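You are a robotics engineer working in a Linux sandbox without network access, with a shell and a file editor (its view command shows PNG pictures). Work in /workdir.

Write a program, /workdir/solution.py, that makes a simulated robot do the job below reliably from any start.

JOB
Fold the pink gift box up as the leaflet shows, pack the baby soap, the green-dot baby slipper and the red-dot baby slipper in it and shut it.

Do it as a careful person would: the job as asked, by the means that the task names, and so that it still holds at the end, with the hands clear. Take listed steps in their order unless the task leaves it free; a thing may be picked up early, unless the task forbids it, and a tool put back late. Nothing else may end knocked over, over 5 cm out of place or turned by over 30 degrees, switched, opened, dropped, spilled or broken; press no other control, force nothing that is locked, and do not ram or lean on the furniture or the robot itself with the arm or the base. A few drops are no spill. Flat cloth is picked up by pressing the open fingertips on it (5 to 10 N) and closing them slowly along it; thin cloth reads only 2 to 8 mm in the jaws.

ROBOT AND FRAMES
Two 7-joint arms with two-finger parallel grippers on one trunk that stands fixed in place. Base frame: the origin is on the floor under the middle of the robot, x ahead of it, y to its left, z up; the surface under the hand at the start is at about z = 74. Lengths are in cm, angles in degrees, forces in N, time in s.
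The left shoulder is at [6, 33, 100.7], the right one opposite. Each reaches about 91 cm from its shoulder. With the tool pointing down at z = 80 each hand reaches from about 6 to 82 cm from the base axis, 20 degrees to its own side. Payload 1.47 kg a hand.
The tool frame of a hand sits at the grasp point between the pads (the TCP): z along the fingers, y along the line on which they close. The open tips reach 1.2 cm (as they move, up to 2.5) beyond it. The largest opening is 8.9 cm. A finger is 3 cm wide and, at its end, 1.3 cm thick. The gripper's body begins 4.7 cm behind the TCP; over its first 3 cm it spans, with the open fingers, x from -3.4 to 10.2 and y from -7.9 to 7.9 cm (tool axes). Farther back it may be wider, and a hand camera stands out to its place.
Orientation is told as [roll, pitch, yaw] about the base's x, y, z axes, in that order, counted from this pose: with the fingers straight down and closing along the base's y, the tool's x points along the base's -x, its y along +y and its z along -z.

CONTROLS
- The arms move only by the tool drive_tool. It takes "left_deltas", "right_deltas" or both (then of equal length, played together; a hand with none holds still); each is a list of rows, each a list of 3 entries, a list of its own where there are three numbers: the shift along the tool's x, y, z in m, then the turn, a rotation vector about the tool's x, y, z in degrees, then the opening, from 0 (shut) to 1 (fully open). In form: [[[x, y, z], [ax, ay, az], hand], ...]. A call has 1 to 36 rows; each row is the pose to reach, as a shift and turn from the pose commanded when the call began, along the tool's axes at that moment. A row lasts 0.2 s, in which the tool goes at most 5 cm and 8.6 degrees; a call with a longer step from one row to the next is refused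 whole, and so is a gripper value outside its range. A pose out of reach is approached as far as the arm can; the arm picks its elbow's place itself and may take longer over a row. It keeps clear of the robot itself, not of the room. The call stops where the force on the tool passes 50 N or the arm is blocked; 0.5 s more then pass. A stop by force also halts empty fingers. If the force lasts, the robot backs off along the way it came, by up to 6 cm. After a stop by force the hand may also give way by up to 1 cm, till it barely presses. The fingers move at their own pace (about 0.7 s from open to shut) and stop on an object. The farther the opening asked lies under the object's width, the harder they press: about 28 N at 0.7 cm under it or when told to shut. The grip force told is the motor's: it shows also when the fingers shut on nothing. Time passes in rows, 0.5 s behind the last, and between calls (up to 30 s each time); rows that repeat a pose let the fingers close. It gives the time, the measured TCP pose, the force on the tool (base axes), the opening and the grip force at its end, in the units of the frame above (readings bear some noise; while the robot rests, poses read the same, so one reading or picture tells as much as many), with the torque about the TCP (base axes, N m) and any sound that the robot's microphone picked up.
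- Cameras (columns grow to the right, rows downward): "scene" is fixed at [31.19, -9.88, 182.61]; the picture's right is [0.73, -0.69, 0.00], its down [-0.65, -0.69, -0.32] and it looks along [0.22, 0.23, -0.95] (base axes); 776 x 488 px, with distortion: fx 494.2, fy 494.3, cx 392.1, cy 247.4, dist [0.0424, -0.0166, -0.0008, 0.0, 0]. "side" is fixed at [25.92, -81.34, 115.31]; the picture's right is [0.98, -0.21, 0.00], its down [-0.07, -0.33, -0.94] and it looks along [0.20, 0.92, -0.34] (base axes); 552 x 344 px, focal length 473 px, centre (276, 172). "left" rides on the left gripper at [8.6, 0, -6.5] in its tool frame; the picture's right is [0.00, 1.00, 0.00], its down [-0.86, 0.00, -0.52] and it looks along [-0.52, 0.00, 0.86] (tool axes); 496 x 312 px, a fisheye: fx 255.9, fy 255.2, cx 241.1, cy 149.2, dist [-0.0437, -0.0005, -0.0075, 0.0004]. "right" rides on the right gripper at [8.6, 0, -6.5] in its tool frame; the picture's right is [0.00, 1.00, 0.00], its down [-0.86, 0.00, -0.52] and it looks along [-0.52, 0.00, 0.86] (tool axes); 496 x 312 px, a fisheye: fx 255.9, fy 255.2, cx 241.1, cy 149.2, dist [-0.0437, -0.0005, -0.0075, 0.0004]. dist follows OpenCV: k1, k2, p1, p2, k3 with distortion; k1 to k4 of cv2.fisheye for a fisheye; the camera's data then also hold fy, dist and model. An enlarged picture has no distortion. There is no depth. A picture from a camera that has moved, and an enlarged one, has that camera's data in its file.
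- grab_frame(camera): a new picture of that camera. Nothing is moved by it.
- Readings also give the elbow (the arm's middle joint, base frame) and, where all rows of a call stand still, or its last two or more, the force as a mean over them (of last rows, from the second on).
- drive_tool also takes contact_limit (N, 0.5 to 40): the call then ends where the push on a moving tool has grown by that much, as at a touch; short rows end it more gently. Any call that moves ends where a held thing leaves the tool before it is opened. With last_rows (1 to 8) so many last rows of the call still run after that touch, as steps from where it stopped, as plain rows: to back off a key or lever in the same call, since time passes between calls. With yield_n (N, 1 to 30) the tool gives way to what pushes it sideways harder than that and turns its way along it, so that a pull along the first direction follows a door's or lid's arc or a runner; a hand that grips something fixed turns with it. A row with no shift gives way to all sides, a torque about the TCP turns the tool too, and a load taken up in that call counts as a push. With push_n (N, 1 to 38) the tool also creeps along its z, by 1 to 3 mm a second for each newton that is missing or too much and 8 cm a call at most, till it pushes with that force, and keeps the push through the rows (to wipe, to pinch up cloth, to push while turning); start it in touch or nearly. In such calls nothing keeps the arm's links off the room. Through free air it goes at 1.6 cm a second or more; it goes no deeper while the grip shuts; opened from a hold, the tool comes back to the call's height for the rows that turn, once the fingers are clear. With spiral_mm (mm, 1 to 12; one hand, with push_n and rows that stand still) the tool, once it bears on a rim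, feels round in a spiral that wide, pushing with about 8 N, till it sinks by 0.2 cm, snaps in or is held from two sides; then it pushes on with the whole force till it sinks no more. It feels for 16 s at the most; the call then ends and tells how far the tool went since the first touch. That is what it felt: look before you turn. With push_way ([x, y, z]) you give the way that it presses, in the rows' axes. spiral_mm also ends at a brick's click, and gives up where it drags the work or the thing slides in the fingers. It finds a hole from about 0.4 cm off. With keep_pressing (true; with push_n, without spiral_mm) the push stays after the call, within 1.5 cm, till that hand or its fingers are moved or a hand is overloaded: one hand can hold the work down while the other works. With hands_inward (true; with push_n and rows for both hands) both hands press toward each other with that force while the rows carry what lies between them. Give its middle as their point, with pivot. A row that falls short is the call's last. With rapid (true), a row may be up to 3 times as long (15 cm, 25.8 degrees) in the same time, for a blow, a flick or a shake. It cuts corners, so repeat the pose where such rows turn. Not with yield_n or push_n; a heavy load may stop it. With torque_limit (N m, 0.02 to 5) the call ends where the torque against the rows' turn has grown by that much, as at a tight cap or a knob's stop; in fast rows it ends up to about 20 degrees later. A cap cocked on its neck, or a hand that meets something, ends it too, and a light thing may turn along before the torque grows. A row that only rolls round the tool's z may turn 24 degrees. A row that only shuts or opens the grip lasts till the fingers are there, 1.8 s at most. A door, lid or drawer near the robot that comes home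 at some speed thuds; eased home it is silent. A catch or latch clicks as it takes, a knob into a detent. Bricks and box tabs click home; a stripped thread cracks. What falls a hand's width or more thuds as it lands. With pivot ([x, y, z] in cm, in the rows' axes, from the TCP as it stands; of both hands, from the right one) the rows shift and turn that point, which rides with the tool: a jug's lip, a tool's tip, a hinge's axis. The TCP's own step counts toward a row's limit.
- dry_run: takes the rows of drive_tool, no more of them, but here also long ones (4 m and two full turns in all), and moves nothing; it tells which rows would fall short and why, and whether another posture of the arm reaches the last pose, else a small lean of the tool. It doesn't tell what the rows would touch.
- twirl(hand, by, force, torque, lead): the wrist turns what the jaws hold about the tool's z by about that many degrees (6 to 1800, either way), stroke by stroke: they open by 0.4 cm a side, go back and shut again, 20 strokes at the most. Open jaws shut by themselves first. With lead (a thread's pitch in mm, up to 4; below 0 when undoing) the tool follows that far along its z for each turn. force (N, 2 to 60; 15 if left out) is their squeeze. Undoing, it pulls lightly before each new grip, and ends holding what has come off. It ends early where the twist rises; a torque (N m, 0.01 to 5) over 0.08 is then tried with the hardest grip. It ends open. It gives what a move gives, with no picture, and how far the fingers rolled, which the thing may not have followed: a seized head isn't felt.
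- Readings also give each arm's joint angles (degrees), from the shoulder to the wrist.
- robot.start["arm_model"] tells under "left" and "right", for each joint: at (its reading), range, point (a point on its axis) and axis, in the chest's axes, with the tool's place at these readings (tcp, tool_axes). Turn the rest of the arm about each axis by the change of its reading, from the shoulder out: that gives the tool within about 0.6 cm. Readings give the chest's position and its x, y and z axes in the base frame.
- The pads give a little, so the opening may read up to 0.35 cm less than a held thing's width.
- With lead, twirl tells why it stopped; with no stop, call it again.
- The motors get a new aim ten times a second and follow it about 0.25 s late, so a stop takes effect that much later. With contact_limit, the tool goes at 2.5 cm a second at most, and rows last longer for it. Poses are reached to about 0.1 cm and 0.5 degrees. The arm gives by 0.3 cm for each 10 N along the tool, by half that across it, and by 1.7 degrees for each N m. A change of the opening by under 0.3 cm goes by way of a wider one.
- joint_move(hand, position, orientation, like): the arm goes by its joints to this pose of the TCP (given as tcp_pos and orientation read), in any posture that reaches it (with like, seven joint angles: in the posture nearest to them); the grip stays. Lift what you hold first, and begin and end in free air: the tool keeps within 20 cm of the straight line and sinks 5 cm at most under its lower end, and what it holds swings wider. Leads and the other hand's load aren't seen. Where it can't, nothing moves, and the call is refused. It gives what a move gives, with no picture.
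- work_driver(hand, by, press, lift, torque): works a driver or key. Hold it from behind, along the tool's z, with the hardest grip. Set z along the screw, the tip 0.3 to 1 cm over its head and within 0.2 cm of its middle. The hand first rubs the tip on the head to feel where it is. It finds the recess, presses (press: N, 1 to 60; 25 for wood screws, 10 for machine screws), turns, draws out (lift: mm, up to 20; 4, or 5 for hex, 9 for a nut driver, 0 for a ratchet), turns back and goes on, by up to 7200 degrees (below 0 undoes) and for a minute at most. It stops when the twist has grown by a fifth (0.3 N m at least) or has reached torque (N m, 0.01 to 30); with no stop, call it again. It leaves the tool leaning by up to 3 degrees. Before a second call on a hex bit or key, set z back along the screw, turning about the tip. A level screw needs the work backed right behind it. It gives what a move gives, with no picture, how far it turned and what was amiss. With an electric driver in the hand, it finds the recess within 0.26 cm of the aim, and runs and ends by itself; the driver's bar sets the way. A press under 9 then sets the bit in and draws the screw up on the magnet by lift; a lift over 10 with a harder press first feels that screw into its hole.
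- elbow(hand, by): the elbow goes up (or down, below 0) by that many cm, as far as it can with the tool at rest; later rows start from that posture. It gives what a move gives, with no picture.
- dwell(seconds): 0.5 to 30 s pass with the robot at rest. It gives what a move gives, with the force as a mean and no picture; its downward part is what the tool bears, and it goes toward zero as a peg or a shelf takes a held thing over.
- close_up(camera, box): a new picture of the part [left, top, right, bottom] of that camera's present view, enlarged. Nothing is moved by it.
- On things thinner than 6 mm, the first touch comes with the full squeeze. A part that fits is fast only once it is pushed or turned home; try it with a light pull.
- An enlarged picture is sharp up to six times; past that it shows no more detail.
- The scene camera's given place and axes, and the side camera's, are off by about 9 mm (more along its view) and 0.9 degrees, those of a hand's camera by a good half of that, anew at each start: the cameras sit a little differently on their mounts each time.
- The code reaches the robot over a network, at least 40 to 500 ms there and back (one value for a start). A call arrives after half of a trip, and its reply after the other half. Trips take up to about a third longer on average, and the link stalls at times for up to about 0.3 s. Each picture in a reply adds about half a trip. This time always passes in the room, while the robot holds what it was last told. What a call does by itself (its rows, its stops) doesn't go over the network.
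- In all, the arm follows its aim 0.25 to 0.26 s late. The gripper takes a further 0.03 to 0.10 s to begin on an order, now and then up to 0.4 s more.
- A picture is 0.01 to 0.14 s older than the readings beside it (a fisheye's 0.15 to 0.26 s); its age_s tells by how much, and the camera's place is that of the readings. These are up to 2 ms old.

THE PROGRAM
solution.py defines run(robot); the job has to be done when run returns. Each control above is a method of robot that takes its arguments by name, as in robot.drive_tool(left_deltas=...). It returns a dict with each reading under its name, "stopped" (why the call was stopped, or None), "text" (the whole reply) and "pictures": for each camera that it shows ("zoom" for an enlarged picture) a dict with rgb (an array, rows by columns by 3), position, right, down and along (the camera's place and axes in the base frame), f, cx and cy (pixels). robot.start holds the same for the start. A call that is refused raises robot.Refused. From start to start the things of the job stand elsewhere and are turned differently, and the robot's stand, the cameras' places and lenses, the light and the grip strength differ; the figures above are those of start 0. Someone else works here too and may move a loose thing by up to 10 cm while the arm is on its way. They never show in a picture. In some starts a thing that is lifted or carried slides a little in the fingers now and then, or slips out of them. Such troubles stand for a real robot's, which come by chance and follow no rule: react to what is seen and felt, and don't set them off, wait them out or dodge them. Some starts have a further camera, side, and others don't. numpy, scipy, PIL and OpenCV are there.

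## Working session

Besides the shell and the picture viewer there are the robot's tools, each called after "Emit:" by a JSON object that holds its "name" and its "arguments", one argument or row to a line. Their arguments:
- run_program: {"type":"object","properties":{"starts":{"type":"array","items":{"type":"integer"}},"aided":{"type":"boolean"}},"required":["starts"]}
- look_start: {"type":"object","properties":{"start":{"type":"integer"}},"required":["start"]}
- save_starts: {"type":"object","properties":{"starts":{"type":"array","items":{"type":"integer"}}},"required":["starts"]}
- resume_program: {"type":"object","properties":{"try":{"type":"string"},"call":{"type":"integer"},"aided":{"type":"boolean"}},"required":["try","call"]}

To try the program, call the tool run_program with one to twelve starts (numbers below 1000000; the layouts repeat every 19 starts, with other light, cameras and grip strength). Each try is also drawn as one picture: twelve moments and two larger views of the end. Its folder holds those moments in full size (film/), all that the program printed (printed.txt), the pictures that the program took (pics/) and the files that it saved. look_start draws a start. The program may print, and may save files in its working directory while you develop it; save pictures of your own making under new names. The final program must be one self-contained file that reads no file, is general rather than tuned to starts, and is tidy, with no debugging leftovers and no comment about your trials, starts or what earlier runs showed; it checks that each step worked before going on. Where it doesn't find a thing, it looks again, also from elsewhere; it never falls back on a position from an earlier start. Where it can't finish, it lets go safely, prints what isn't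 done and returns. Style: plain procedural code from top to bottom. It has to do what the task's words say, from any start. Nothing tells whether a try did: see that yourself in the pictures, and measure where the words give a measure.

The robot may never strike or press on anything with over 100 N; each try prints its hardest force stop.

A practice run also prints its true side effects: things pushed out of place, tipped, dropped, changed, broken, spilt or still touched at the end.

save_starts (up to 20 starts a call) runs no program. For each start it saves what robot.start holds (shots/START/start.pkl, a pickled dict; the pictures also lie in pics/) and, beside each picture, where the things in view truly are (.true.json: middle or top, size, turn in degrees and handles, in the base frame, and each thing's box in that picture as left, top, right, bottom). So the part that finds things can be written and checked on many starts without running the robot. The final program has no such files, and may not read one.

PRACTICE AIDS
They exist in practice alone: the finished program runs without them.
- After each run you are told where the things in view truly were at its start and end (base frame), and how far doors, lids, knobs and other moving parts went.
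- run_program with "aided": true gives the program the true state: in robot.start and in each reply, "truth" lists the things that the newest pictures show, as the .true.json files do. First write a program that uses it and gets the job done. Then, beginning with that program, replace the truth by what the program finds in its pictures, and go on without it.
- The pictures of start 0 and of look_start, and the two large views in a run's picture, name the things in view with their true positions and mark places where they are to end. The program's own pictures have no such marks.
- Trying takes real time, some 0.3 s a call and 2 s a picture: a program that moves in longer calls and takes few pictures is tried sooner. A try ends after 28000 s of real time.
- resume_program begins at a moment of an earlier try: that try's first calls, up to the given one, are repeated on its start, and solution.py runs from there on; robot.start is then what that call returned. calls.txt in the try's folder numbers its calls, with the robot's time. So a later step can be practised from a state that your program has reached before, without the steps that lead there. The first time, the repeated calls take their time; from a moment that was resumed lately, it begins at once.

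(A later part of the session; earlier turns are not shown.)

```bash
cd /workdir/dev; cat see.py
```

```text
# ---- Seeing ----

View = namedtuple("View", "hand tint clear position axes focal centre dist")
CELL = 0.5
CLOSE_SPANS = (30, 20, 12, 8, 6)
GRID = np.stack(np.meshgrid(np.arange(0, 100, CELL), np.arange(-65, 70, CELL), indexing="ij"), -1)

# Log ratios red/green and blue/green, less those of the table, and how far off they may be.
COLOURS = {"table": (0, 0, 0.16, 0.12), "pink": (0.47, -0.08, 0.42, 0.42), "cream": (0.16, -0.21, 0.26, 0.26),
           "soap": (-0.06, -0.105, 0.22, 0.11), "red": (0.95, -0.21, 0.55, 0.55)}


def ring(corners, z=0.0):
    """Points along a closed outline, about half a centimetre apart."""
    corners = np.array(corners, float)
    edges = [np.linspace(a, b, 2 + int(np.linalg.norm(b - a) / 0.5))[:-1] for a, b in zip(corners, np.roll(corners, -1, 0))]
    points = np.concatenate(edges)
    return np.c_[points, np.full(len(points), z)]


def both_halves(half):
    return list(half) + [(-x, y) for x, y in half[::-1]]


# The shapes of the things, as level outlines in their own frames.
BLANK = [ring(both_halves([(10.5, -12.24), (13.6, -11.8), (16, -10.4), (16, -6.6), (16.92, -6.28), (17.2, -5.85), (23.5, -5.55), (23.5, 5.55), (17.2, 5.85),
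                           (16.92, 6.28), (16, 6.6), (16, 10.4), (13.6, 11.8), (10.5, 12.3), (12, 13.4), (13.1, 14.5), (14.1, 16), (14.9, 17.5), (14.9, 21.7),
                           (9.7, 23.5), (9.25, 24.2), (9.25, 27.6), (8.6, 29.0), (7.1, 29.66)]), CARD)]
BOX = [ring(both_halves([(10.97, -6.3), (10.97, 6.3)]), z) for z in (0.1, 2, 4, RIM + 0.2)]
SOLE = both_halves([(1.0, -5.35), (1.8, -4.7), (2.35, -3.7), (2.5, -2.5), (2.42, -1), (2.25, 1), (2.15, 3.5), (1.8, 4.6), (1.0, 5.4)])
SLIPPER = [ring(SOLE, 0.4), ring(SOLE, 1.4), ring(both_halves([(1.2, -4), (1.8, -2.5), (1.8, 0.8)]), 2.4), ring(both_halves([(0.7, -1.5), (0.8, 0.8)]), 3.1)]
DOT = [ring([vec(*cs(angle)) + (0, 2.65) for angle in range(0, 360, 45)])]
BAR = [ring(both_halves([(2.5, -3.9), (2.5, 3.9)]), z) for z in (0.1, 1.2, 2.4)]

# The items in the order of packing. The spot is x and y in the box, and the height over its floor at which the fingers let go.
Item = namedtuple("Item", "name faces colour dot spot")
ITEMS = (Item("baby soap", BAR, "soap", None, (0, 0.3, 0.1)),
         Item("green-dot baby slipper", SLIPPER, "cream", "green", (-5.6, 0.5, 1.65)),
         Item("red-dot baby slipper", SLIPPER, "cream", "red", (5.6, 0.5, 1.65)))


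def placed(points, place):
    """Points of a thing in the base frame. Its place is x, y, its heading and, if it is lifted, its height above the table."""
    return points @ turn(UP, place[2]).T + (place[0], place[1], S.table + sum(place[3:]))


def project(view, points, mount=None):
    """Where points in the base frame show in a fisheye picture."""
    mount = S.mount[view.hand] if mount is None else mount
    local = ((points - view.position) @ view.axes - mount[:3]) @ Rotation.from_rotvec(mount[3:], degrees=True).as_matrix()
    radius = np.hypot(local[..., 0], local[..., 1]) + 1e-9
    angle = np.arctan2(radius, local[..., 2])
    bent = angle * np.polyval([*view.dist[::-1], 1], np.minimum(angle, 1.3) ** 2)
    return local[..., :2] * (bent / radius)[..., None] * view.focal + view.centre


def sample(image, pixels):
    pixels = np.asarray(pixels, np.float32).reshape(len(pixels), -1, 2)
    return cv2.remap(image.astype(np.float32), pixels, None, cv2.INTER_LINEAR)


def shadow(shape, outlines):
    """The pixels that lie within any of some outlines."""
    mask = np.zeros(shape[:2], np.uint8)
    for outline in outlines:
        cv2.fillPoly(mask, [np.round(outline * 16).astype(np.int32)], 1, shift=4)
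    return mask


def view_of(hand, picture):
    """A hand camera's picture as colours relative to the table's, with the fingers and the dark corners masked."""
    logs = np.log(cv2.GaussianBlur(picture["rgb"].astype(np.float32), (0, 0), 0.8) + 4)
    tint = np.dstack([logs[..., 0] - logs[..., 1], logs[..., 2] - logs[..., 1], logs[..., 1]])
    if hand not in S.tint:
        smooth = cv2.blur(tint, (5, 5))[tint[..., 2] > 3.6]
        blueness = smooth[:, 1] - smooth[:, 0]
        S.tint[hand] = np.median(smooth[blueness > np.percentile(blueness, 93) - 0.12], axis=0)
    view = View(hand, tint - S.tint[hand], None, vec(*picture["position"]), np.array([picture[key] for key in ("right", "down", "along")]).T,
                vec(picture["f"], picture["fy"]), vec(picture["cx"], picture["cy"]) - 0.5, vec(*picture["dist"]))
    p, R, width = measured(hand)
    finger = np.array([(x, width / 2 + y, z) for x in (-1.8, 1.8) for y, z in
                       ((-0.2, reach(width) + 0.25), (1.5, reach(width) + 0.25), (-0.2, -2), (4.2, -3), (-0.9, -5), (5, -5))])
    hulls = [cv2.convexHull(project(view, finger * (1, side, 1) @ R.T + p).astype(np.float32))[:, 0] for side in (-1, 1)]
    rows, columns = np.indices(tint.shape[:2])
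    clear = (shadow(tint.shape, hulls) == 0) & (rows < 0.93 * len(tint)) & (np.hypot(columns - view.centre[0], rows - view.centre[1]) < 0.97 * view.focal[0])
    return view._replace(clear=clear)


def look(hand):
    wait(0.5)
    return view_of(hand, note(S.robot.grab_frame(camera=hand))["pictures"][hand])


def likeness(view, colour):
    """For each pixel, from 0 to 1, how much it has a colour."""
    red, blue, light = view.tint.transpose(2, 0, 1)
    if colour == "shade":
        return np.clip(-light, 0, 1)
    if colour == "green":
        return np.clip(np.minimum(0.16 - red, -0.32 - 2 * blue) / 0.3, 0, 1) * (light > -1.3)
    return np.clip(1 - np.linalg.norm((view.tint[..., :2] - COLOURS[colour][:2]) / COLOURS[colour][2:], axis=-1), 0, 1) * (light > -1.3)


def edges_seen(view, image, faces, place, span):
    """Points on a thing's silhouette, with the normal there and the place across it at which its colour ends."""
    outlines = [project(view, placed(face, place)) for face in faces]
    normals = []
    for outline in outlines:
        along = np.roll(outline, -1, 0) - np.roll(outline, 1, 0)
        sense = np.sign(cv2.contourArea(outline.astype(np.float32), True))
        normals.append(sense * along[:, ::-1] * (1, -1) / (np.linalg.norm(along, axis=1, keepdims=True) + 1e-9))
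    points, pixels, normals = np.concatenate(faces), np.concatenate(outlines), np.concatenate(normals)
    steps = np.arange(-span - 3, span + 3.1, 0.5)
    lines = pixels[:, None] + steps[:, None] * normals[:, None]
    outside = sample(shadow(image.shape, outlines), lines)[:, (steps > 1.2) & (steps < 4.2)].max(1) < 0.3
    keep = outside & (sample(view.clear, lines).min(1) > 0.99)
    if not keep.any():
        return np.zeros((0, 3)), np.zeros((0, 2)), np.zeros(0), 0
    profile = np.clip(2 * sample(image, lines[keep]) - 0.5, 0, 1)
    windows = np.lib.stride_tricks.sliding_window_view(profile, 13, axis=1)
    drop = windows[..., :6].mean(-1) - windows[..., 7:].mean(-1)
    best = (drop - 0.1 * np.abs(steps[6:-6]) / span).argmax(1)
    found = drop[np.arange(len(best)), best] > 0.45
    across = (pixels * normals).sum(1)[keep] + steps[6:-6][best]
    return points[keep][found], normals[keep][found], across[found], keep.sum()


def fit(views, faces, colour, place, spans=(12, 8, 6, 3, 3), calibrate=False):
    """Move a thing till its silhouette lies on the edges in the pictures. Gives its place and the share of edge that matches."""
    images, n = [likeness(view, colour) for view in views], len(place)
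    values = np.r_[place, S.mount["left"], S.mount["right"]] if calibrate else vec(*place)
    for span in spans:
        edges = [edges_seen(view, image, faces, values[:n], span) for view, image in zip(views, images)]
        if sum(len(edge[0]) for edge in edges) < 12:
            if span > spans[-1]:
                continue
            return tuple(place), 0.0

        def misses(values):
            mounts = dict(zip(HANDS, values[n:].reshape(-1, 6)))
            return np.concatenate([(project(view, placed(points, values[:n]), mounts.get(view.hand)) * normals).sum(1) - across
                                   for view, (points, normals, across, _) in zip(views, edges)])

        values = least_squares(lambda values: np.r_[misses(values), values[n:], 0.05 * (values[:n] - place)], values, loss="cauchy", f_scale=span / 4).x
        S.mount.update(zip(HANDS, values[n:].reshape(-1, 6)))
    return tuple(values[:n]), (np.abs(misses(values)) < 0.7 * spans[-1]).sum() / sum(edge[3] for edge in edges)


def chart(views, height):
    """Maps of the table's area at a height: how much each cell has each colour, by the cameras that see it most steeply."""
    points = np.dstack([GRID, np.full(GRID.shape[:2], S.table + height)])
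    maps, total = dict.fromkeys([*COLOURS, "green", "shade"], 0.0), 1e-3
    for view in views:
        pixels, ray = project(view, points), view.position - points
        weight = (sample(view.clear, pixels) > 0.99) * (ray[..., 2] / np.linalg.norm(ray, axis=-1)) ** 8
        total = total + weight
        for colour in maps:
            maps[colour] = maps[colour] + weight * np.clip(2 * sample(likeness(view, colour), pixels) - 0.5, 0, 1)
    return {colour: (values / total).astype(np.float32) for colour, values in maps.items()}


def stamp(faces, heading, margin=0.0, size=81):
    """The cells that a thing covers, round its own origin."""
    outlines = [(face @ turn(UP, heading).T)[:, 1::-1] / CELL + size // 2 for face in faces]
    return grown(shadow((size, size), outlines), margin)


def grown(mask, margin):
    """The cells that lie within a margin of a mask."""
    return cv2.distanceTransform((mask == 0).astype(np.uint8), cv2.DIST_L2, 5) * CELL <= margin


def cover(image, cells):
    """For each place on the map, the mean of a map over a stamp that is set down there."""
    return cv2.filter2D(image.astype(np.float32), -1, cells.astype(np.float32) / cells.sum(), borderType=cv2.BORDER_CONSTANT)


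def best_place(score, headings):
    """The place with the highest score, and that score, from a function that gives a map for each heading."""
    found = []
    for heading in headings:
        values = score(heading)
        found.append((values.max(), (*GRID[np.unravel_index(values.argmax(), values.shape)], heading)))
    return max(found)[::-1]


def search_blank(views):
    """The best match for the flat blank, anywhere on the table."""
    pink = chart(views, CARD)["pink"]

    def score(heading):
        body = stamp(BLANK, heading, 0, 141)
        return cover(pink, body) - cover(pink, grown(body, 3) & ~body)

    return best_place(score, range(-180, 180, 5))[0]


def search_box(views):
    """The best match for the folded box, with bare table in front of it and at its sides."""
    maps, apron = chart(views, RIM / 2), [ring(both_halves([(17, -11), (17, 3)]))]
    return best_place(lambda heading: cover(maps["pink"], stamp(BOX, heading)) * cover(maps["table"], stamp(apron, heading) & ~stamp(BOX, heading, 1.5)),
                      S.box[2] + np.arange(-45, 46, 5))[0]


def away_from(place):
    return np.linalg.norm(GRID - place[:2], axis=-1)


def item_scores(maps, item, heading):
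    """For each place, the match with an item's colour and shape, with its dot in the heel and with table, card or shade around it."""
    ground = np.minimum(maps["table"] + maps["pink"] + maps["shade"], 1)
    body, dot = stamp(item.faces, heading), stamp(DOT, heading)
    match = cover(maps[item.colour], body & ~dot) * cover(ground, stamp(item.faces, heading, 2) & ~stamp(item.faces, heading, 0.8)) ** 2
    return match * np.minimum(4 * cover(maps[item.dot], dot), 1) if item.dot else match


def find_item(views, item):
    """Note where an item lies, if the pictures show it clearly."""
    scores = partial(item_scores, chart(views, 1.2 if item.dot else 2.0), item)
    place, match = fit(views, item.faces, item.colour, best_place(scores, range(-180, 180, 10))[0])
    found = np.max(scores(place[2]) * (away_from(place) < 1.6)) * match ** 3 > 0.08
    if found:
        S.places[item.name] = place
    return found


def colour_share(view, faces, colour, place):
    """How much of a thing's silhouette has its colour."""
    inside = shadow(view.clear.shape, [project(view, placed(face, place)) for face in faces]) & view.clear
    return (likeness(view, colour)[inside > 0] > 0.35).sum() / max(inside.sum(), 200)


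def bare_table(views):
    """The cells in which some picture shows the table itself."""
    points = np.dstack([GRID, np.full(GRID.shape[:2], S.table)])
    seen = [sample(cv2.blur(likeness(view, "table"), (3, 3)) * view.clear, project(view, points)) > 0.5 for view in views]
    return np.any(seen, axis=0)
```

```bash
cd /workdir/dev; cat plan.py carry.py main.py
```

```text
# ---- Surveying the table and planning ----

# Places for the hand cameras (x, y, height, bearing), the room that the hands need, and spots by which the blank can be slid.
LOOKOUTS = ((55, 23, 48, 20), (48, 14, 44, 90), (42, 18, 42, 165))
HAND_ROOM = [ring([(-24, -14), (24, -14), (29, -8), (29, 2), (26, 8), (25, 22), (18, 22), (14, 17), (-14, 17), (-24, 14), (-26, 8), (-29, 2), (-29, -8)])]
FINGER_ROOM = [ring(both_halves([(5.2, -2), (5.2, 2)]))]
ANCHORS = [vec(x, y, CARD) for x, y in both_halves([(6, -9), (13, -8.8), (7, -2), (14, 0), (20.7, -2.5), (20.7, 2.5), (12.8, 9), (12, 19), (6, 15), (6, 21), (5.5, 26.7)])]
ARM_ROOM, WRIST_ROOM = 48.5, 14.5
PRISE_SPOT = vec(6, -12.95, 0)


def overviews(clearance):
    """Pictures of the table from above, again and again from one more pair of places."""
    views = []
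    for hand in HANDS:
        rise(hand, clearance, OPEN)
    for x, y, height, bearing in LOOKOUTS * 2:
        for side in (1, -1):
            R = axes(side * bearing, 25, side * bearing + 180)
            swing_to(hand_of(side), Pose(vec(x, -side * y, S.table + height) - R @ vec(8.6, 0, -6.5), R, OPEN))
        views = views[-4:] + [look(hand) for hand in HANDS]
        yield views


def survey(first=False):
    """Find the blank and the items. The first survey also calibrates the cameras and maps the table."""
    for views in overviews(12):
        if first and len(views) < 2 * len(LOOKOUTS):
            continue
        S.box, match = fit(views, BLANK, "pink", search_blank(views), calibrate=first)
        if match > 0.75 and all(find_item(views, item) for item in ITEMS):
            return map_table(views) if first else None
    raise Trouble("the blank, the soap and the two slippers were not all found")


def footprint(faces, place):
    return shadow(GRID.shape, [(placed(face, place)[:, 1::-1] - GRID[0, 0, ::-1]) / CELL for face in faces]) > 0


def item_cells(items):
    return np.any([footprint(item.faces, S.places[item.name]) for item in items], axis=0)


def gaps(taken):
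    """For each cell, how far it is from the cells that are taken; among them it is below zero."""
    outside, inside = (cv2.distanceTransform(mask.astype(np.uint8), cv2.DIST_L2, 5) for mask in (~taken, taken))
    return (outside - inside) * CELL


def map_table(views):
    """Note the table's front edge, the wall at its left and how far each cell is from the things that are to stay where they are."""
    bare = grown(gaps(~bare_table(views)) > 1, 1)
    S.edge = CELL * np.percentile(bare.argmax(0)[bare.any(0)], 25)
    free = bare | grown(footprint(BLANK, S.box), 0.5) | grown(item_cells(ITEMS), 1.5) | (GRID[..., 0] < S.edge + 1)
    S.room = gaps(~grown(free, 1.5) | (GRID[..., 0] < 14)) - 1.5
    S.wall = np.median(np.where(bare, GRID[..., 1], 0).max(1)[np.abs(GRID[:, 0, 0] - S.edge - 20) < 15])


def least_gap(distances, faces, heading):
    """For each place on the map, the least of a map of distances under a thing that is set down there."""
    return cv2.erode(distances, stamp(faces, heading, 0, 181).astype(np.uint8))


def cheapest(cost):
    return GRID[np.unravel_index(cost.argmin(), cost.shape)]


def crowding(faces, heading):
    """The cost of each place for a thing: high near what has to stay, lower near the items, which can be moved."""
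    return 3 * np.maximum(3 - least_gap(S.room, faces, heading), 0) + np.clip(2.5 - least_gap(gaps(item_cells(ITEMS)), faces, heading), 0, 2.5)


def plan_station():
    """The place where the box is folded and packed, with room for the hands and the arms."""
    x, y = GRID.transpose(2, 0, 1)
    cost = crowding(HAND_ROOM, -90) + 4 * np.maximum(y + ARM_ROOM - S.wall, 0) + 0.3 * away_from((47, S.wall - ARM_ROOM - 1))
    return (*cheapest(cost + 100 * ((x < S.edge + 7.5) | (x < 45)) + 20 * np.maximum(x - 47.5, 0)), -90)


def overhang():
    """How far the finger that lifts the blank's front edge would be beyond the table's edge."""
    return S.edge - placed(PRISE_SPOT, S.box)[0]


def plan_outset(station):
    """The place where the blank lies for its first fold, so that the finger that lifts it does not catch on the table's edge."""
    x = GRID[..., 0]
    cost = crowding(BLANK, -90) + 0.3 * away_from((42, station[1]))
    return (*cheapest(cost + 100 * ((x < max(S.edge + 8.5, 35)) | (np.abs(x + PRISE_SPOT[1] + 0.6 - S.edge) < 2.6))), -90)


def plan_way(goal):
    """Places for the blank, in short steps from where it lies to a goal, that keep it clear of things and on the table."""
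    swing = wrapped(goal[2] - S.box[2])
    headings = S.box[2] + swing * np.r_[np.zeros(8), np.linspace(0, 1, 2 + int(abs(swing) / 5)), np.ones(8)]
    costs = {heading: crowding(BLANK, heading) + 0.15 * np.maximum(S.edge - least_gap(GRID[..., 0], BLANK, heading), 0) for heading in set(headings)}
    totals = [100 * away_from(S.box)]
    for heading, point in zip(headings, np.linspace(S.box[:2], goal[:2], len(headings))):
        totals.append(cv2.erode(totals[-1], np.ones((5, 5), np.uint8)) + costs[heading] + 0.04 * away_from(point))
    way = [(*goal[:2], headings[-1])]
    for heading, total in zip(headings[::-1], totals[:0:-1]):
        way.append((*cheapest(total + 1e4 * (away_from(way[-1]) > 1.5)), heading))
    return np.array([S.box] + way[::-1])


def plan_stroke(way):
    """Two spots far apart on the blank for the left and the right hand, and the part of a way that they can cover.

    The fingers have to stay over the table and within reach, and on the card even though it lags behind them.
    """
    outlines = [placed(BLANK[0], way[round(0.83 * i)])[:, :2].astype(np.float32) for i in range(len(way))]
    tracks = [np.array([placed(anchor, place)[:2] for place in way]) for anchor in ANCHORS]
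    on_card = [np.array([cv2.pointPolygonTest(outline, tuple(point), True) > 0.5 for outline, point in zip(outlines, track)]) for track in tracks]

    def merit(pair):
        left, right = (tracks[i] for i in pair)
        good = (left[:, 1] - right[:, 1] > 22) & (np.abs(way[:, 2] - way[0, 2]) < 100) & on_card[pair[0]] & on_card[pair[1]]
        for hand, track in zip(HANDS, (left, right)):
            stretch = np.linalg.norm(track - SHOULDERS[hand], axis=1)
            good &= (track[:, 0] > S.edge + 2.5) & (stretch > 28) & (stretch < 69)
        return np.argmin(np.r_[good, False]), np.min(left[:, 1] - right[:, 1])

    pair = max((pair for pair in permutations(range(len(ANCHORS)), 2) if np.linalg.norm(ANCHORS[pair[0]] - ANCHORS[pair[1]]) > 25), key=merit)
    return way[:max(merit(pair)[0], 6)], [ANCHORS[i] for i in pair]


def plan_parking(item, hand, needed):
    """A place on the table for an item, outside the cells that are needed, where the hand can set it down and take it up again."""
    others = gaps(item_cells([other for other in ITEMS if other is not item]))
    spare = np.minimum(gaps(needed), GRID[..., 0] - S.edge).astype(np.float32)
    stretch = away_from(SHOULDERS[hand])
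    cost = 0.04 * away_from(S.places[item.name]) + 2 * np.maximum(stretch - 65, 0) + np.maximum(28 - stretch, 0) + 0.5 * np.maximum(GRID[..., 1] + WRIST_ROOM - S.wall, 0)

    def score(heading):
        fixed, loose = (least_gap(distances, item.faces + FINGER_ROOM, heading) for distances in (S.room, others))
        return -(cost + 3 * np.maximum(2.4 - least_gap(spare, item.faces, heading), 0) + 3 * np.maximum(1.5 - np.minimum(fixed, loose - 1.5), 0)
                 + 0.4 * np.maximum(7 - fixed, 0))

    return best_place(score, range(0, 180, 30))[0]


# ---- Carrying the items and sliding the blank ----

def nearest_hand(place):
    return min(HANDS, key=lambda hand: np.hypot(*np.subtract(place[:2], SHOULDERS[hand])))


def around(place, height, camera, opening):
    """Fingers on both sides of an item whose underside is at a height. The wrist leans off the wall, and toward easy reach."""
    x, y = np.subtract(place[:2], SHOULDERS[nearest_hand(place)])
    roll = np.clip(2.3 * (place[1] + WRIST_ROOM - S.wall), 0, 12) * cs(camera)[0]
    R = turn((y, -x, 0), np.interp(np.hypot(x, y), (18, 25, 63, 69), (-12, 0, 0, 12))) @ turn((*cs(camera), 0), roll) @ axes(camera, 8, camera)
    return tip_at((place[0], place[1], S.table + height + 1.1), R, 5.0)._replace(width=opening)


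def holds_item(hand):
    return S.aim[hand].width == GRIP and S.read[hand + "_width"] > GRIP + 0.8


def camera_bearing(hand, place):
    """Of the two ways to grip an item across, the one that suits the wrist and keeps the camera off the wall."""
    def cost(camera):
        room = S.room.flat[away_from(place[:2] + 11 * vec(*cs(camera))).argmin()]
        twist, swing = (abs(wrapped(camera - bearing)) for bearing in (outward(hand, place), bearing_of(S.aim[hand].R[:, 0])))
        return max(twist - 125, 0) ** 2 / 200 + np.clip(6 - room, 0, 8) / 2 + swing / 500

    return min((place[2] + 90, place[2] - 90), key=cost)


def pick(hand, item, height):
    """Come down on an item, looking at it twice on the way, and lift it."""
    place = S.places[item.name]
    swing_to(hand, around(place, 13, camera_bearing(hand, place), OPEN))
    if not find_item([look(hand)], item):
        raise Trouble(f"the {item.name} is not where it was")
    place = S.places[item.name]
    camera = camera_bearing(hand, place)
    swing_to(hand, around(place, 13, camera, OPEN))
    go(hand, [around(place, 4.5, camera, OPEN)])
    place, match = fit([look(hand)], item.faces, item.colour, place, CLOSE_SPANS)
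    if match < 0.5:
        raise Trouble(f"the {item.name} is not under the hand")
    camera += wrapped(2 * (place[2] + 90 - camera)) / 2
    for opening in (7.4, 6.4):
        go(hand, [around(place, 3.5, camera, opening)], rest=1)
        if not drive({hand: [around(place, 0, camera, opening)]}, contact_limit=6):
            break
    else:
        raise Trouble(f"the fingers found no room beside the {item.name}")
    go(hand, [around(place, 0, camera, opening) for opening in (6, 5.3, 4.6, GRIP)], rest=3)
    go(hand, [around(place, z, camera, GRIP) for z in (1, height)], step=2)
    if not holds_item(hand):
        raise Trouble(f"the {item.name} is not between the fingers")


def release(hand, height):
    """Open the fingers a little and draw them up."""
    rise(hand, height, min(S.read[hand + "_width"] + 1.0, OPEN))


def set_down(hand, item, place, height):
    """Carry an item at a height to a place on the table and let go of it there."""
    camera = camera_bearing(hand, place)
    glide(hand, around(place, height, camera, GRIP))
    drive({hand: [around(place, 0, camera, GRIP)]}, contact_limit=4)
    release(hand, 12)
    S.places[item.name] = place


def park(item, needed):
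    """Move an item out of the way."""
    hand = nearest_hand(S.places[item.name])
    place = plan_parking(item, hand, needed)
    pick(hand, item, 4.5)
    set_down(hand, item, place, 4.5)


def blank_is_there(hands):
    """Look again from close by, and note where exactly the blank lies."""
    place, match = fit([look(hand) for hand in hands], BLANK, "pink", S.box)
    x, y, heading = in_box(place)
    S.box = place
    return match > 0.55 and np.hypot(x, y) < 1.5 and abs(heading) < 5


def slide_blank(way):
    """Press the blank with both hands and slide it along a way, as far as they can go."""
    way, anchors = plan_stroke(way)
    middle = (way[0, 2] + way[-1, 2]) / 2
    ways = {}
    for hand, anchor, camera in zip(HANDS, anchors, (65, -65)):
        ways[hand] = [touching(placed(anchor, place), UP, axes(camera + place[2] - middle, 8, camera + place[2] - middle)) for place in way]
        swing_to(hand, shifted(ways[hand][0], z=14))
    drive({hand: [shifted(ways[hand][0], z=8)] for hand in HANDS})
    if not blank_is_there(HANDS):
        return
    drive({hand: [shifted(ways[hand][0], z=z) for z in (1, 0.1)] for hand in HANDS}, step=1.5)
    stopped = drive({hand: ways[hand][:1] * 6 + ways[hand] for hand in HANDS}, step=0.7, swing=2.5, push_n=11)
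    drive({hand: [shifted(S.aim[hand], z=z) for z in (1, 10)] for hand in HANDS})
    if stopped:
        raise Trouble(f"the blank could not be slid: {stopped}")


def lay_out(station):
    """Clear the items from where the box is worked on, and slide the blank to where it can be folded."""
    for _ in range(16):
        outset = plan_outset(station)
        x, y, heading = in_box(outset)
        ready = abs(x) < 4 and -3 < y < 1.5 and abs(heading) < 7 and S.box[0] < 49.8 and not -1.6 < overhang() < 2.2
        way = np.array([S.box]) if ready else plan_way(outset)
        swept = np.any([footprint(BLANK, place) for place in way], axis=0)
        needed = gaps(swept & ~grown(footprint(BLANK, S.box), 0.5) | footprint(HAND_ROOM, station))
        in_the_way = [item for item in ITEMS if needed[item_cells([item])].min() < 0.4]
        if ready and not in_the_way:
            return
        try:
            for item in in_the_way:
                park(item, swept | footprint(HAND_ROOM, station))
            if not in_the_way:
                slide_blank(np.r_[way, way[-1:] + np.clip(0.3 * (way[-1] - way[0]), (-1.8, -1.8, -4), (1, 1.8, 4))])
        except Trouble as trouble:
            print(f"Trying again, as {trouble}.")
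            let_go()
        survey()
    raise Trouble("the blank could not be laid out for folding")


def let_go():
    """Lower whatever item is held till it rests, open the fingers and draw the hands up."""
    for hand in HANDS:
        if holds_item(hand):
            drive({hand: [shifted(S.aim[hand], z=S.table + 3.4 - S.aim[hand].p[2])]}, contact_limit=4)
        release(hand, 15)


def run(robot):
    S.robot = robot
    note(robot.start)
    S.aim = {hand: measured(hand)._replace(width=OPEN) for hand in HANDS}
    steps = [("fold the box", fold_box)] + [(f"pack the {item.name}", partial(pack, item)) for item in ITEMS] + [("shut the box", shut_box)]
    for done, (_, step) in enumerate(steps):
        try:
            step()
        except (Trouble, robot.Refused) as trouble:
            print(f"Stopped, as {trouble}. Not done: {'; '.join(name for name, _ in steps[done:])}.")
            with suppress(Trouble, robot.Refused):
                let_go()
            return
    print("The box is folded, packed and shut.")
```

```bash
cd /workdir/dev; cat fold.py
```

```text
# ---- Folding ----

def work(side, poses, **options):
    """Lead the hand of one side through poses that are given for the right-hand side of the box."""
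    move(hand_of(side), [mirrored(pose, side) for pose in poses], **options)


def box_force(hand):
    return turn(UP, S.box[2]).T @ force(hand)


def holds_card(hand):
    return 0.14 < S.read[hand + "_width"] < 0.7


def swing(side, pose):
    swing_to(hand_of(side), on_box(mirrored(pose, side)))


def step_aside(side):
    """Draw the hand back beside the box and bring its arm into the plain posture."""
    hand, plain = hand_of(side), on_box(mirrored(tip_at((22, -2, 17), axes(30, 15, 0)), side))
    here = S.aim[hand]
    go(hand, [here._replace(p=plain.p + 6 * (here.R - plain.R)[:, 2])])
    swing_to(hand, plain)
    go(hand, [plain])


def bears_on_card(hand, seconds):
    """Keep still while a crease sets, and feel whether the panel pushes back."""
    wait(seconds)
    return np.linalg.norm(force(hand)) > 0.35


def crease(side, panel, approach, push, seconds, retreat):
    """Push a panel so far over that it springs back to about a right angle."""
    for _ in range(2):
        work(side, approach, step=2.5)
        work(side, push, step=0.9)
        felt = bears_on_card(hand_of(side), seconds)
        work(side, retreat, step=1.8)
        if felt:
            return
    raise Trouble(f"the {panel} could not be folded")


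def on_arc(hinge, outward, radius, angle):
    """A point of a panel that is folded up by an angle, and the normal of its lower face."""
    c, s = cs(angle)
    outward = np.asarray(outward, float)
    return vec(*hinge, CARD / 2) + radius * (c * outward + s * UP), s * outward - c * UP


def on_front_edge(angle, low, push, lean=2.5):
    """The outer finger of the open hand at the blank's front edge, as that swings up about the back crease."""
    point = on_arc((6, FLOOR_Y), (0, -1, 0), 2 * FLOOR_Y + WALL, angle)[0]
    return tip_at(point + vec(0, push, -low), axes(0, lean, -90), OPEN, 1)


def prise_front(newtons):
    """Lift the flat front edge by a finger's pad that is pressed against it. Beyond the table's edge the finger goes lower."""
    lean, sink = (9, 0.22) if overhang() > 0 else (2.5, 0.06)
    move("right", on_front_edge(0, -1.5, -0.7, lean))
    for low in np.arange(CARD / 2, 0.85, sink):
        move("right", on_front_edge(0, low, -0.7, lean), step=0.5, rest=3)
        if force("right")[2] > 1.5:
            break
    depth = 0.4
    for _ in range(5):
        move("right", on_front_edge(0, low, depth, lean), step=0.25, rest=2)
        push = box_force("right")
        missing = newtons + push[1] + 0.3 * push[2]
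        if missing < 0.8:
            break
        depth += min(missing / 9, 0.6)
    way, angle = [], 0.0
    while angle < 35:
        angle += min(0.19 + angle / 8, 2.2)
        way.append(on_front_edge(angle, low + depth * cs(angle)[1], depth * cs(angle)[0], np.interp(angle, (2, 12), (lean, 2.5))))
    move("right", way)
    move("right", [shifted(pose, y=-0.5) for pose in way[-3:-10:-3]] + [shifted(way[-9], y=-2.5)], step=2)


def pinch_front(tilt=0.0, width=0.0):
    """Pose that grips the upright front wall while the floor is tilted up about the back crease."""
    crease = on_arc((6, FLOOR_Y), (0, -1, 0), 2 * FLOOR_Y, tilt)[0]
    return tip_at(crease + 3.0 * UP, axes(0), width)


BACK_HOLD = touching((-3, 11, CARD), UP, axes(90, 28, 90), OPEN)
FLAP_HOLD = touching((-21.8, 0, CARD), UP, axes(180, 15, 180), OPEN)


def hold_blank():
    """Hold the flat blank down by its back wall."""
    swing_to("left", Pose(vec(45, 24, S.table + 26), on_box(BACK_HOLD).R, OPEN))
    swing_to("right", Pose(vec(40, -18, S.table + 26), on_box(on_front_edge(0, 0, 0)).R, OPEN))
    move("left", [shifted(BACK_HOLD, y=-5, z=9), shifted(BACK_HOLD, z=3)])
    move("right", on_front_edge(0, -14, -1.5))
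    press("left", on_box(BACK_HOLD), 18)
    if not blank_is_there(["right"]):
        raise Trouble("the blank is not where it was")


def grip_front_wall():
    """Lift the front edge, so that the floor swings up about the back crease, and pinch the front wall."""
    for newtons in (6, 8, 10):
        move("right", on_front_edge(0, -14, -1.5))
        prise_front(newtons)
        move("right", [on_front_edge(0, -0.3, -0.7), on_front_edge(0, -0.3, 0.3)], step=2)
        move("right", [on_front_edge(angle, 1.4, push) for angle, push in ((6, 0.8), (12, 0.8), (18, 0.7), (24, 0.6), (30, 0.5))], step=0.5)
        move("right", [on_front_edge(angle, 0.3 + angle / 30, 0.3) for angle in (36, 42, 48, 54, 60, 65)] + [pinch_front(76, OPEN)], step=0.9)
        move("right", [pinch_front(76, width) for width in (5, 2.5, 0)], rest=4)
        if holds_card("right"):
            return
        move("right", [pinch_front(76, OPEN)] * 4 + [shifted(pinch_front(76, OPEN), y=-14, z=4)])
    raise Trouble("the front wall could not be lifted")


def lift_walls(station):
    """Fold the floor up against the held back wall, then set it down at the station with both long walls raised."""
    move("right", [pinch_front(tilt) for tilt in (82, 88, 93, 97)], step=1.2, rest=6)
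    move("right", [pinch_front(tilt) for tilt in range(90, 49, -5)], step=1.2)
    move("left", [shifted(BACK_HOLD, z=0.5), shifted(BACK_HOLD, y=-2, z=5), shifted(BACK_HOLD, x=-12, y=-3, z=18), shifted(FLAP_HOLD, y=6, z=20)], step=2.5)
    move("right", [pinch_front(tilt) for tilt in range(45, 4, -5)], step=1.2)
    S.box = station
    move("right", [pinch_front(5), pinch_front(0)], step=1.2, swing=2.5, rest=2)
    if not holds_card("right"):
        raise Trouble("the front wall slipped out of the fingers")


def on_front(angle):
    """The open hand's outer finger against the outer face of the front wall."""
    point, normal = on_arc((-5, -FLOOR_Y), (0, -1, 0), 4.8, angle)
    return tip_at(point + normal * CARD / 2, axes(0, 10, -90), OPEN, 1)


def on_back(angle, x, radius, lean, toward):
    """Shut fingers on the outer face of the back wall or of the lid, which stand at an angle."""
    point, normal = on_arc((x, FLOOR_Y), (0, 1, 0), radius, angle)
    return touching(point + normal * CARD / 2, normal, axes(90, lean, toward))


BACK_WAY = [on_back(*stage) for stage in (
    (29, 11.8, 13.5, 62, 22), (42, 11.8, 13, 62, 22), (55, 11.5, 12.5, 60, 20), (68, 10.5, 12, 56, 20), (80, 9, 12, 52, 20), (92, 8, 11, 46, 20),
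    (104, 7, 10, 40, 22), (116, 6, 9, 34, 26), (128, 5, 8, 28, 32), (139, 4, 7.5, 23, 40), (151, 3, 7.2, 19, 45))]


def crease_walls():
    """Bend the front and the back wall so far over that they spring back to upright."""
    move("left", shifted(FLAP_HOLD, z=4))
    press("left", on_box(FLAP_HOLD), 20)
    move("right", [pinch_front(0, width) for width in (3, 6, OPEN)] + [shifted(pinch_front(0, OPEN), y=-1.5)], step=2.5)
    crease(1, "front wall", [shifted(on_front(55), y=-2.5)], [on_front(angle) for angle in np.linspace(58, 157, 10)], 6,
           [on_front(angle) for angle in (135, 120, 100, 80)] + [shifted(on_front(70), y=-1.5, z=z) for z in (0, 9)])
    crease(1, "back wall", [tip_at((22, 3, 16), axes(60, 30, 0)), shifted(BACK_WAY[0], x=7, z=4), shifted(BACK_WAY[0], x=6)], BACK_WAY, 6,
           BACK_WAY[-2:2:-1] + [shifted(BACK_WAY[3], x=7, y=1)])
    step_aside(1)


def front_grip(width=0.0, lift=0.0):
    return tip_at((5.5, -FLOOR_Y, 3.4 + lift), axes(0, 10, 0), width)


def hold_front(side):
    """Pinch the upright front wall, which holds the box and sets it square."""
    work(side, [shifted(front_grip(5, 11), x=2), front_grip(5, 5), front_grip(5)], step=2.5)
    work(side, [front_grip(width) for width in (3, 1.5, 0)], rest=3)
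    work(side, [front_grip(0, -0.2)], rest=2)
    if not holds_card(hand_of(side)):
        raise Trouble("the front wall is not between the fingers")


def leave_front(side):
    work(side, [front_grip(width) for width in (2, 5, 5)] + [front_grip(5, 5), shifted(front_grip(5, 12), x=2)], step=3)
    step_aside(side)


def lid_grip(width=0.0, back=0.0, y=0.0, z=0.0):
    R = axes(0, 50, 0)
    return tip_at(vec(7.7, FLOOR_Y - 0.15 + y, 14.1 + z) - back * R[:, 2], R)._replace(width=width)


def hold_lid(side):
    """Pinch the lid at its upper corner, which keeps the back wall upright."""
    work(side, [lid_grip(OPEN, 13, 1.7), lid_grip(OPEN, 0, 1.7)], step=2.5)
    work(side, [lid_grip(width, 0, width * 0.2) for width in (7, 5, 3.5, 2, 1, 0)], step=0.25, rest=3)
    work(side, [lid_grip(z=-0.3)], rest=2)
    if not holds_card(hand_of(side)):
        raise Trouble("the lid is not between the fingers")


def leave_lid(side):
    work(side, [lid_grip(width) for width in (2, 5, 5)] + [lid_grip(5, 12, 0.5), shifted(lid_grip(5, 12), y=-4)], step=3)
    step_aside(side)


def on_ear(angle, end):
    """Shut fingers on the outer face of the ear of the back (+1) or front (-1) wall."""
    if end > 0:
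        wall, height = 84, 1.9
        R = axes(*(np.interp(angle, (20, 60, 90, 120, 140), values) for values in ((105, 92, 70, 70, 70), (52, 47, 42, 42, 42), (-40, -40, -35, -15, -10))))
    else:
        wall, height, R = 90, 2.4, axes(-50, 30, 0)
    c, s = cs(angle)
    tilt = turn((1, 0, 0), end * (wall - 90))
    normal = tilt @ vec(s, end * c, 0)
    point = vec(10.5, end * FLOOR_Y, 0) + tilt @ vec(4.5 * c, -end * 4.5 * s, height + 2.2 * s * np.radians(wall - 90))
    return touching(point + normal * CARD / 2, normal, R)


def fold_ears(side):
    """Push the two ears of one side so far in that they spring back to a right angle."""
    for end in (1, -1):
        start = on_ear(-28 if end > 0 else -22, end)
        crease(side, "ear", [shifted(start, x=5, z=4), shifted(start, x=4), start], [on_ear(angle, end) for angle in np.linspace(-10, 141, 14)], 4,
               [on_ear(angle, end) for angle in (120, 100, 80, 60)] + [shifted(on_ear(60, end), x=7, z=4)])
    step_aside(side)


def across_wall(out):
    """Fingers that close across the side wall, with the wrist leant outward and clear of the lid."""
    return turn((0, 1, 0), out) @ axes(90, 22, -90)


def on_flap_edge(angle, depth, out=18, width=0.0):
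    """The back of the inner finger against the free edge of the side flap."""
    R = across_wall(out)
    point = on_arc((FLOOR_X, -3.0), (1, 0, 0), FLAP - depth, angle)[0]
    return tip_at(point + R @ vec(0, 1.33, 2.2), R, width, -1)


def tipped(pose, angle):
    """A pose that rides with the box as its far end is tipped up about the crease at the near end."""
    R, crease = turn((0, 1, 0), angle), vec(FLOOR_X, 0, 0)
    return Pose(crease + R @ (pose.p - crease), R @ pose.R, pose.width)


def raise_side(side):
    """Tip the box, so that a finger gets under the edge of the side flap, and swing that flap upright."""
    hand, holder = hand_of(side), hand_of(-side)
    swing(side, shifted(on_flap_edge(13, -1.2), z=11))
    for newtons in (3.5, 4.5, 5.5):
        work(side, [shifted(on_flap_edge(13, -1.2), z=5), on_flap_edge(13, -1.2)])
        work(-side, [tipped(front_grip(), 6.5)], swing=1.5, rest=2)
        depth = 0.0
        for _ in range(6):
            work(side, [on_flap_edge(13, depth)], step=0.3, rest=2)
            missing = newtons - side * box_force(hand)[0]
            if missing < 0.8:
                break
            depth += min(missing / 9, 0.4)
        drive({holder: [on_box(mirrored(tipped(front_grip(0, -0.2), angle), -side)) for angle in (4.4, 2.2, 0)],
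               hand: [on_box(mirrored(on_flap_edge(angle, depth + 0.1), side)) for angle in (15, 17, 19)]}, step=0.3)
        work(side, [on_flap_edge(26, depth + 0.2)] + [on_flap_edge(angle, depth + 0.3, out) for angle, out in ((34, 18), (42, 18), (52, 18), (65, 15), (80, 10), (93, 10))], step=0.6)
        felt = bears_on_card(hand, 3)
        work(side, [on_flap_edge(75, 0.6, 12), on_flap_edge(55, 0.3), on_flap_edge(42, -1.5), shifted(on_flap_edge(42, -1.5), x=1, z=8)], step=2)
        if felt:
            return step_aside(side)
    raise Trouble("a side wall could not be raised")


def on_inner_wall(angle, width):
    """The inner finger on the inner wall, which is rolled over from upright by an angle."""
    c, s = cs(angle)
    hinge = vec(FLOOR_X, -2.6, RIM) + 0.68 * vec(-cs(angle / 2)[1], 0, cs(angle / 2)[0])
    normal = vec(c, 0, s)
    return touching(hinge + 4.4 * vec(-s, 0, c) + normal * CARD / 2, normal, across_wall(10), width, (-1,))


def astride(width, z):
    """One finger on each side of the double wall."""
    return tip_at((FLOOR_X + CARD / 2 - max(width, 0.96) / 2, -1.7, z), across_wall(0), width)


def behind_wall(angle, width=OPEN, out=20, radius=5.4):
    """The outer finger behind the outer wall, which stands at an angle."""
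    point, normal = on_arc((FLOOR_X, -1.9), (1, 0, 0), radius, angle)
    return tip_at(point + normal * CARD / 2, across_wall(out), width, 1)


def bend_inner_wall(side):
    """Swing the side flap upright and bend its inner wall over the ears, pushing close to the rim so that both its creases give."""
    swing(side, shifted(on_flap_edge(40, -1.5), x=2, z=8))
    work(side, [shifted(on_flap_edge(40, -1.5), x=1, z=6), on_flap_edge(40, -1.0)])
    work(side, [on_flap_edge(*stage) for stage in ((46, 0.4), (55, 0.6, 18, 1), (65, 0.7, 15, 3), (78, 0.7, 10, 5), (92, 0.7, 10, 7.2))], step=0.8)
    work(side, [on_inner_wall(*stage) for stage in ((30, 7.2), (65, 7.2), (88, 7.2), (95, 6.4), (96, 5.6))], step=0.7)
    work(side, [behind_wall(90, width, 12, 6.98 - 0.31 * width) for width in np.linspace(5.2, 3.2, 6)], step=0.7)
    work(side, [behind_wall(90, 3.2, 12, 5.25)], step=0.4)
    work(side, [behind_wall(90, *stage) for stage in ((3.6, 10, 4.7), (4.0, 8, 4.1), (4.4, 6, 3.45), (4.8, 3, 2.95))], step=0.5)


def catch_side(side):
    """Feel whether the bent flap has sprung back. If so, push it upright and bring the inner finger onto its inner wall."""
    way = [shifted(behind_wall(28), x=0.6 + 0.36 * z, z=z) for z in (11, 6, 0)] + [behind_wall(angle) for angle in (35, 50, 65, 76)]
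    swing(side, way[0])
    work(side, way[1:3], step=2)
    work(side, way[3:], step=0.6)
    if not bears_on_card(hand_of(side), 3):
        work(side, [way[-2], shifted(way[-2], x=4, z=9), way[0]], step=2)
        step_aside(side)
        return False
    work(side, [behind_wall(91, *stage) for stage in ((OPEN,), (8,), (7,), (6,), (5.2,), (5.2, 14, 5), (5.2, 8, 4))], step=0.4)
    return True


def lock_side(side, clicks):
    """Squeeze the inner wall upright, lifting it where its tabs stick on the floor, and press the tabs into the slots."""
    hand, top = hand_of(side), touching((10.25, -3.0, RIM + 0.27), UP, across_wall(0))
    work(side, [astride(5.2, 2.6)], step=0.5)
    work(side, [astride(width, np.interp(width, (1, 2.4, 3.6, 5.2), (2.0, 1.75, 1.87, 2.5))) for width in np.linspace(4.8, 0, 13)], rest=4)
    for z in (2.4, 2.7):
        if S.read[hand + "_width"] > 1.15:
            work(side, [astride(0, z)], step=0.2, rest=4)
    if 0.45 < S.read[hand + "_width"] < 1.4:
        bear_down(hand, 36, 0.8, lambda: S.clicks >= clicks)
        eased = blend(S.aim[hand], measured(hand), 0.9)
        go(hand, [eased._replace(width=width) for width in (0, 1.8)], step=0.6, rest=4)
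        work(side, [astride(0, z)._replace(width=3.5) for z in (2.2, 8.5)] + [shifted(top, z=1.6)], step=2, rest=2)
        press(hand, on_box(mirrored(top, side)), 21)
        if S.clicks < clicks:
            bear_down(hand, 34, 0.3, lambda: S.clicks >= clicks)
        work(side, [shifted(top, z=2), shifted(top, x=5, z=4)])
    else:
        work(side, [astride(OPEN, 3)] * 5 + [astride(OPEN, 11), shifted(astride(OPEN, 11), x=9)], step=2)
    work(side, [tip_at((23, -1, 11), axes(90))])
    step_aside(side)


def roll_side(side):
    """Roll the side flap over the ears into a double wall that stands by itself."""
    clicks = S.clicks + 2
    bend_inner_wall(side)
    for _ in range(3):
        lock_side(side, clicks)
        if S.clicks >= clicks or not catch_side(side):
            return
    raise Trouble("the tabs of an inner wall did not click into their slots")


def fold_box():
    """Raise the long walls, fold the ears in and roll both side walls over them. One hand holds the box while the other works."""
    draw_elbow_in()
    survey(first=True)
    station = plan_station()
    for _ in range(4):
        lay_out(station)
        try:
            hold_blank()
            grip_front_wall()
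            break
        except Trouble as trouble:
            print(f"Trying again, as {trouble}.")
            let_go()
            survey()
    else:
        raise Trouble("the first fold could not be made")
    lift_walls(station)
    crease_walls()
    hold_front(1)
    move("left", [shifted(FLAP_HOLD, z=0.5), shifted(FLAP_HOLD, y=-4, z=11)], step=2.5)
    step_aside(-1)
    fold_ears(-1)
    hold_front(-1)
    leave_front(1)
    fold_ears(1)
    raise_side(1)
    hold_front(1)
    leave_front(-1)
    raise_side(-1)
    hold_lid(-1)
    leave_front(1)
    roll_side(1)
    hold_lid(1)
    leave_lid(-1)
    roll_side(-1)
    leave_lid(1)
```

```bash
cd /workdir/dev; cat pack.py; cat ed.py
```

```text
# ---- Packing and shutting ----

def over_box(x, y, height, opening, camera=-90):
    """The pose that holds an item at a place in the box's frame, by default with the camera away from the lid."""
    return around(placed(vec(x, y, 0), S.box), height, S.box[2] + camera, opening)


def find_box(view):
    """Note where the folded box stands, from a picture that shows its front and its sides."""
    place, match = fit([view], BOX, "pink", S.box, CLOSE_SPANS)
    if match < 0.4:
        place, match = fit([view], BOX, "pink", search_box([view]), CLOSE_SPANS)
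    if match < 0.4:
        raise Trouble("the box is not where it was")
    S.box = place


def beside_box(side, y, opening):
    """A pose beside the box, wide of the lid's wings."""
    return over_box(29 * side, max(y, -4), 9 if opening == GRIP else 13, opening, -90 - 50 * side)


def look_into_box(side):
    """Take a picture from over the box with the empty hand, and note where the box stands."""
    hand = hand_of(side)
    glide(hand, over_box(0, -5, 16, OPEN))
    view = look(hand)
    glide(hand, beside_box(side, -4, OPEN))
    step_aside(side)
    find_box(view)
    return view


def put_in(side, item):
    """Bring the held item over its spot, see how it sits in the fingers, lower it and let go."""
    hand, (x, y, drop) = hand_of(side), item.spot
    glide(hand, over_box(x, -4, 9, GRIP))
    go(hand, [over_box(x, -2, 8, GRIP)])
    view, held = look(hand), placed(vec(x, -2, 0), S.box)
    guesses = [(*held[:2], S.box[2] + heading, 8) for heading in (0, 180)]
    place, match = max((fit([view], item.faces, item.colour, guess, CLOSE_SPANS) for guess in guesses), key=lambda found: found[1])
    slid, sagged = in_box(place)[1] + 2, 8 - place[3]
    if not holds_item(hand) or match < 0.5 or abs(slid) > 2.2 or sagged > 1.2:
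        raise Trouble(f"the {item.name} has slipped in the fingers")
    find_box(view)
    go(hand, [over_box(x, y - slid - 1, 8, GRIP), over_box(x, y - slid, 7.5, GRIP)], step=1.2)
    drive({hand: [over_box(x, y - slid, CARD + drop, GRIP)]}, step=0.5, contact_limit=4)
    if measured(hand).p[2] > over_box(x, y, 3.3, GRIP).p[2] or not holds_item(hand):
        raise Trouble(f"the {item.name} did not go down into the box")
    release(hand, 11)


def lies_in_box(view, item):
    """Whether the item is at its spot, or else anywhere on the box's floor."""
    spot = placed(vec(*item.spot[:2], 0), S.box)
    if colour_share(view, item.faces, item.colour, (*spot[:2], S.box[2], CARD)) > 0.4:
        return True
    return find_item([view], item) and (np.abs(in_box(S.places[item.name])[:2]) < (8.5, 4.5)).all()


def pack(item):
    """Put an item into the box and see that it lies there. If it was moved or has slipped, find it and begin again."""
    for _ in range(5):
        origin = S.places[item.name]
        x, y, _ = in_box(origin)
        side = 1 if x > 0 else -1
        hand = hand_of(side)
        try:
            if y > 0:
                swing_to(hand, beside_box(side, y, OPEN))
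            pick(hand, item, 9)
            glide(hand, beside_box(side, y, GRIP))
            go(hand, [beside_box(side, -4, GRIP)])
            put_in(side, item)
        except Trouble as trouble:
            print(f"Trying again, as {trouble}.")
            rise(hand, 13, GRIP if holds_item(hand) else S.aim[hand].width)
            if holds_item(hand):
                glide(hand, beside_box(side, -4, GRIP))
                go(hand, [beside_box(side, y, GRIP)])
                set_down(hand, item, origin, 9)
            x, y, _ = in_box((*S.aim[hand].p[:2], 0))
            if abs(x) > 12 or y > FLOOR_Y:
                glide(hand, beside_box(side, y, OPEN))
                swing_to(hand, beside_box(side, -4, OPEN))
        if lies_in_box(look_into_box(side), item):
            return
        found = any(find_item(views, item) for views in overviews(27))
        for side in (1, -1):
            swing(side, tip_at((25, -2, 31), axes(30, 15, 0)))
            step_aside(side)
        if not found:
            break
    raise Trouble(f"the {item.name} could not be put into the box")


def on_tuck(angle):
    """Shut fingers on the outer face of the tuck flap, which is folded forward from upright by an angle."""
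    c, s = cs(angle)
    normal = vec(0, c, s)
    point = vec(-2.5, FLOOR_Y, RIM + LID) + 4.3 * vec(0, -s, c)
    return touching(point + normal * CARD / 2, normal, turn((1, 0, 0), np.interp(angle, (0, 150), (-8, 22))) @ axes(0, 25, 0))


def on_wing(angle):
    """Shut fingers on the outer face of the lid's wing, which is folded forward by an angle."""
    c, s = cs(angle)
    normal = vec(s, c, 0)
    point = vec(9.7, FLOOR_Y, 11.0) + 3.7 * vec(c, -s, 0)
    toward = np.interp(angle, (0, 60, 140), (10, -15, -30))
    return touching(point + normal * CARD / 2, normal, axes(toward, 55, toward))


def fold_tuck():
    start = on_tuck(-25)
    crease(1, "tuck flap", [shifted(start, x=20, y=-8, z=8), shifted(start, z=6), start], [on_tuck(angle) for angle in np.linspace(-10, 118, 13)], 4,
           [on_tuck(angle) for angle in (100, 80, 55)] + [shifted(on_tuck(55), x=18, y=-4, z=4)])
    step_aside(1)


def fold_wing(side, most):
    start = on_wing(-30)
    crease(side, "lid's wing", [shifted(start, x=5, y=-5, z=3), shifted(start, x=5), start], [on_wing(angle) for angle in np.linspace(-10, most, 14)], 4,
           [on_wing(angle) for angle in (120, 100, 80, 60)] + [shifted(on_wing(60), x=6, z=2)])
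    step_aside(side)


def on_lid(angle, radius):
    """A point on the outer face of the lid, which is lowered from upright by an angle."""
    c, s = cs(angle)
    return vec(0, FLOOR_Y, RIM) + radius * vec(0, -s, c) + CARD / 2 * vec(0, c, s)


def over_corner(angle, tuck, width=4.0):
    """One fingertip on the lid and one on the tuck flap, so that both are led at once."""
    R = turn((1, 0, 0), np.interp(angle, (0, 65), (-12, 25))) @ axes(0, 0, 0)
    normals = np.array([cs(angle), cs(angle + tuck)])
    corner = on_lid(angle, LID)[1:] - CARD / 2 * normals[0]
    back = np.linalg.solve(normals, normals @ corner + CARD / 2 - (0, width * normals[1] @ R[1:, 1]))
    return tip_at((2.0, *back), R, width, -1)


def on_lid_top(angle, width, lean):
    return tip_at(on_lid(angle, 7.9) + (2, 0, 0), turn((1, 0, 0), lean) @ axes(0), width, -1)


def lower_lid():
    """Lead the lid down with the tuck flap bent in, until that is behind the front wall; then press the lid home."""
    start = over_corner(0, 66)
    work(-1, [shifted(start, x=16, y=-4, z=7), shifted(start, y=0.6, z=5), shifted(start, y=0.6, z=2)], step=2.5)
    work(-1, [start, over_corner(0, 92), over_corner(3, 116)], step=0.5)
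    work(-1, [over_corner(angle, np.interp(angle, (30, 60), (116, 121))) for angle in np.linspace(8, 70, 14)], step=0.5)
    work(-1, [on_lid_top(*stage) for stage in ((71, 4.6, 25), (72, 5.5, 24), (73, 6.5, 22), (74, 7.5, 19), (76, 8, 15), (84, 8, 10), (92, 8, 10))], step=0.4, rest=2)
    bear_down("left", 12, 0.5)
    work(-1, [on_lid_top(80, 8, 10), shifted(on_lid_top(80, 8, 10), z=8)], step=1.5)
    step_aside(-1)


def lid_is_down():
    """Whether the box, seen from the side, has the outline of a shut one."""
    return fit([look("right")], BOX, "pink", S.box, CLOSE_SPANS)[1] > 0.75


def shut_box():
    """Fold the lid's tuck flap and wings, then lower the lid so that they go inside the walls."""
    hold_lid(-1)
    fold_tuck()
    fold_wing(1, 141)
    hold_front(1)
    leave_lid(-1)
    fold_wing(-1, 152)
    leave_front(1)
    look_into_box(1)
    lower_lid()
    if not lid_is_down():
        raise Trouble("the lid did not stay shut")
def sub(f,a,b,n=1):
    s=open(f).read(); assert a in s,(f,a); open(f,'w').write(s.replace(a,b) if n==0 else s.replace(a,b,n))
def between(f,a,b,new):
    s=open(f).read(); i=s.index(a); j=s.index(b,i) if b else len(s); open(f,'w').write(s[:i]+new+s[j:])
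```

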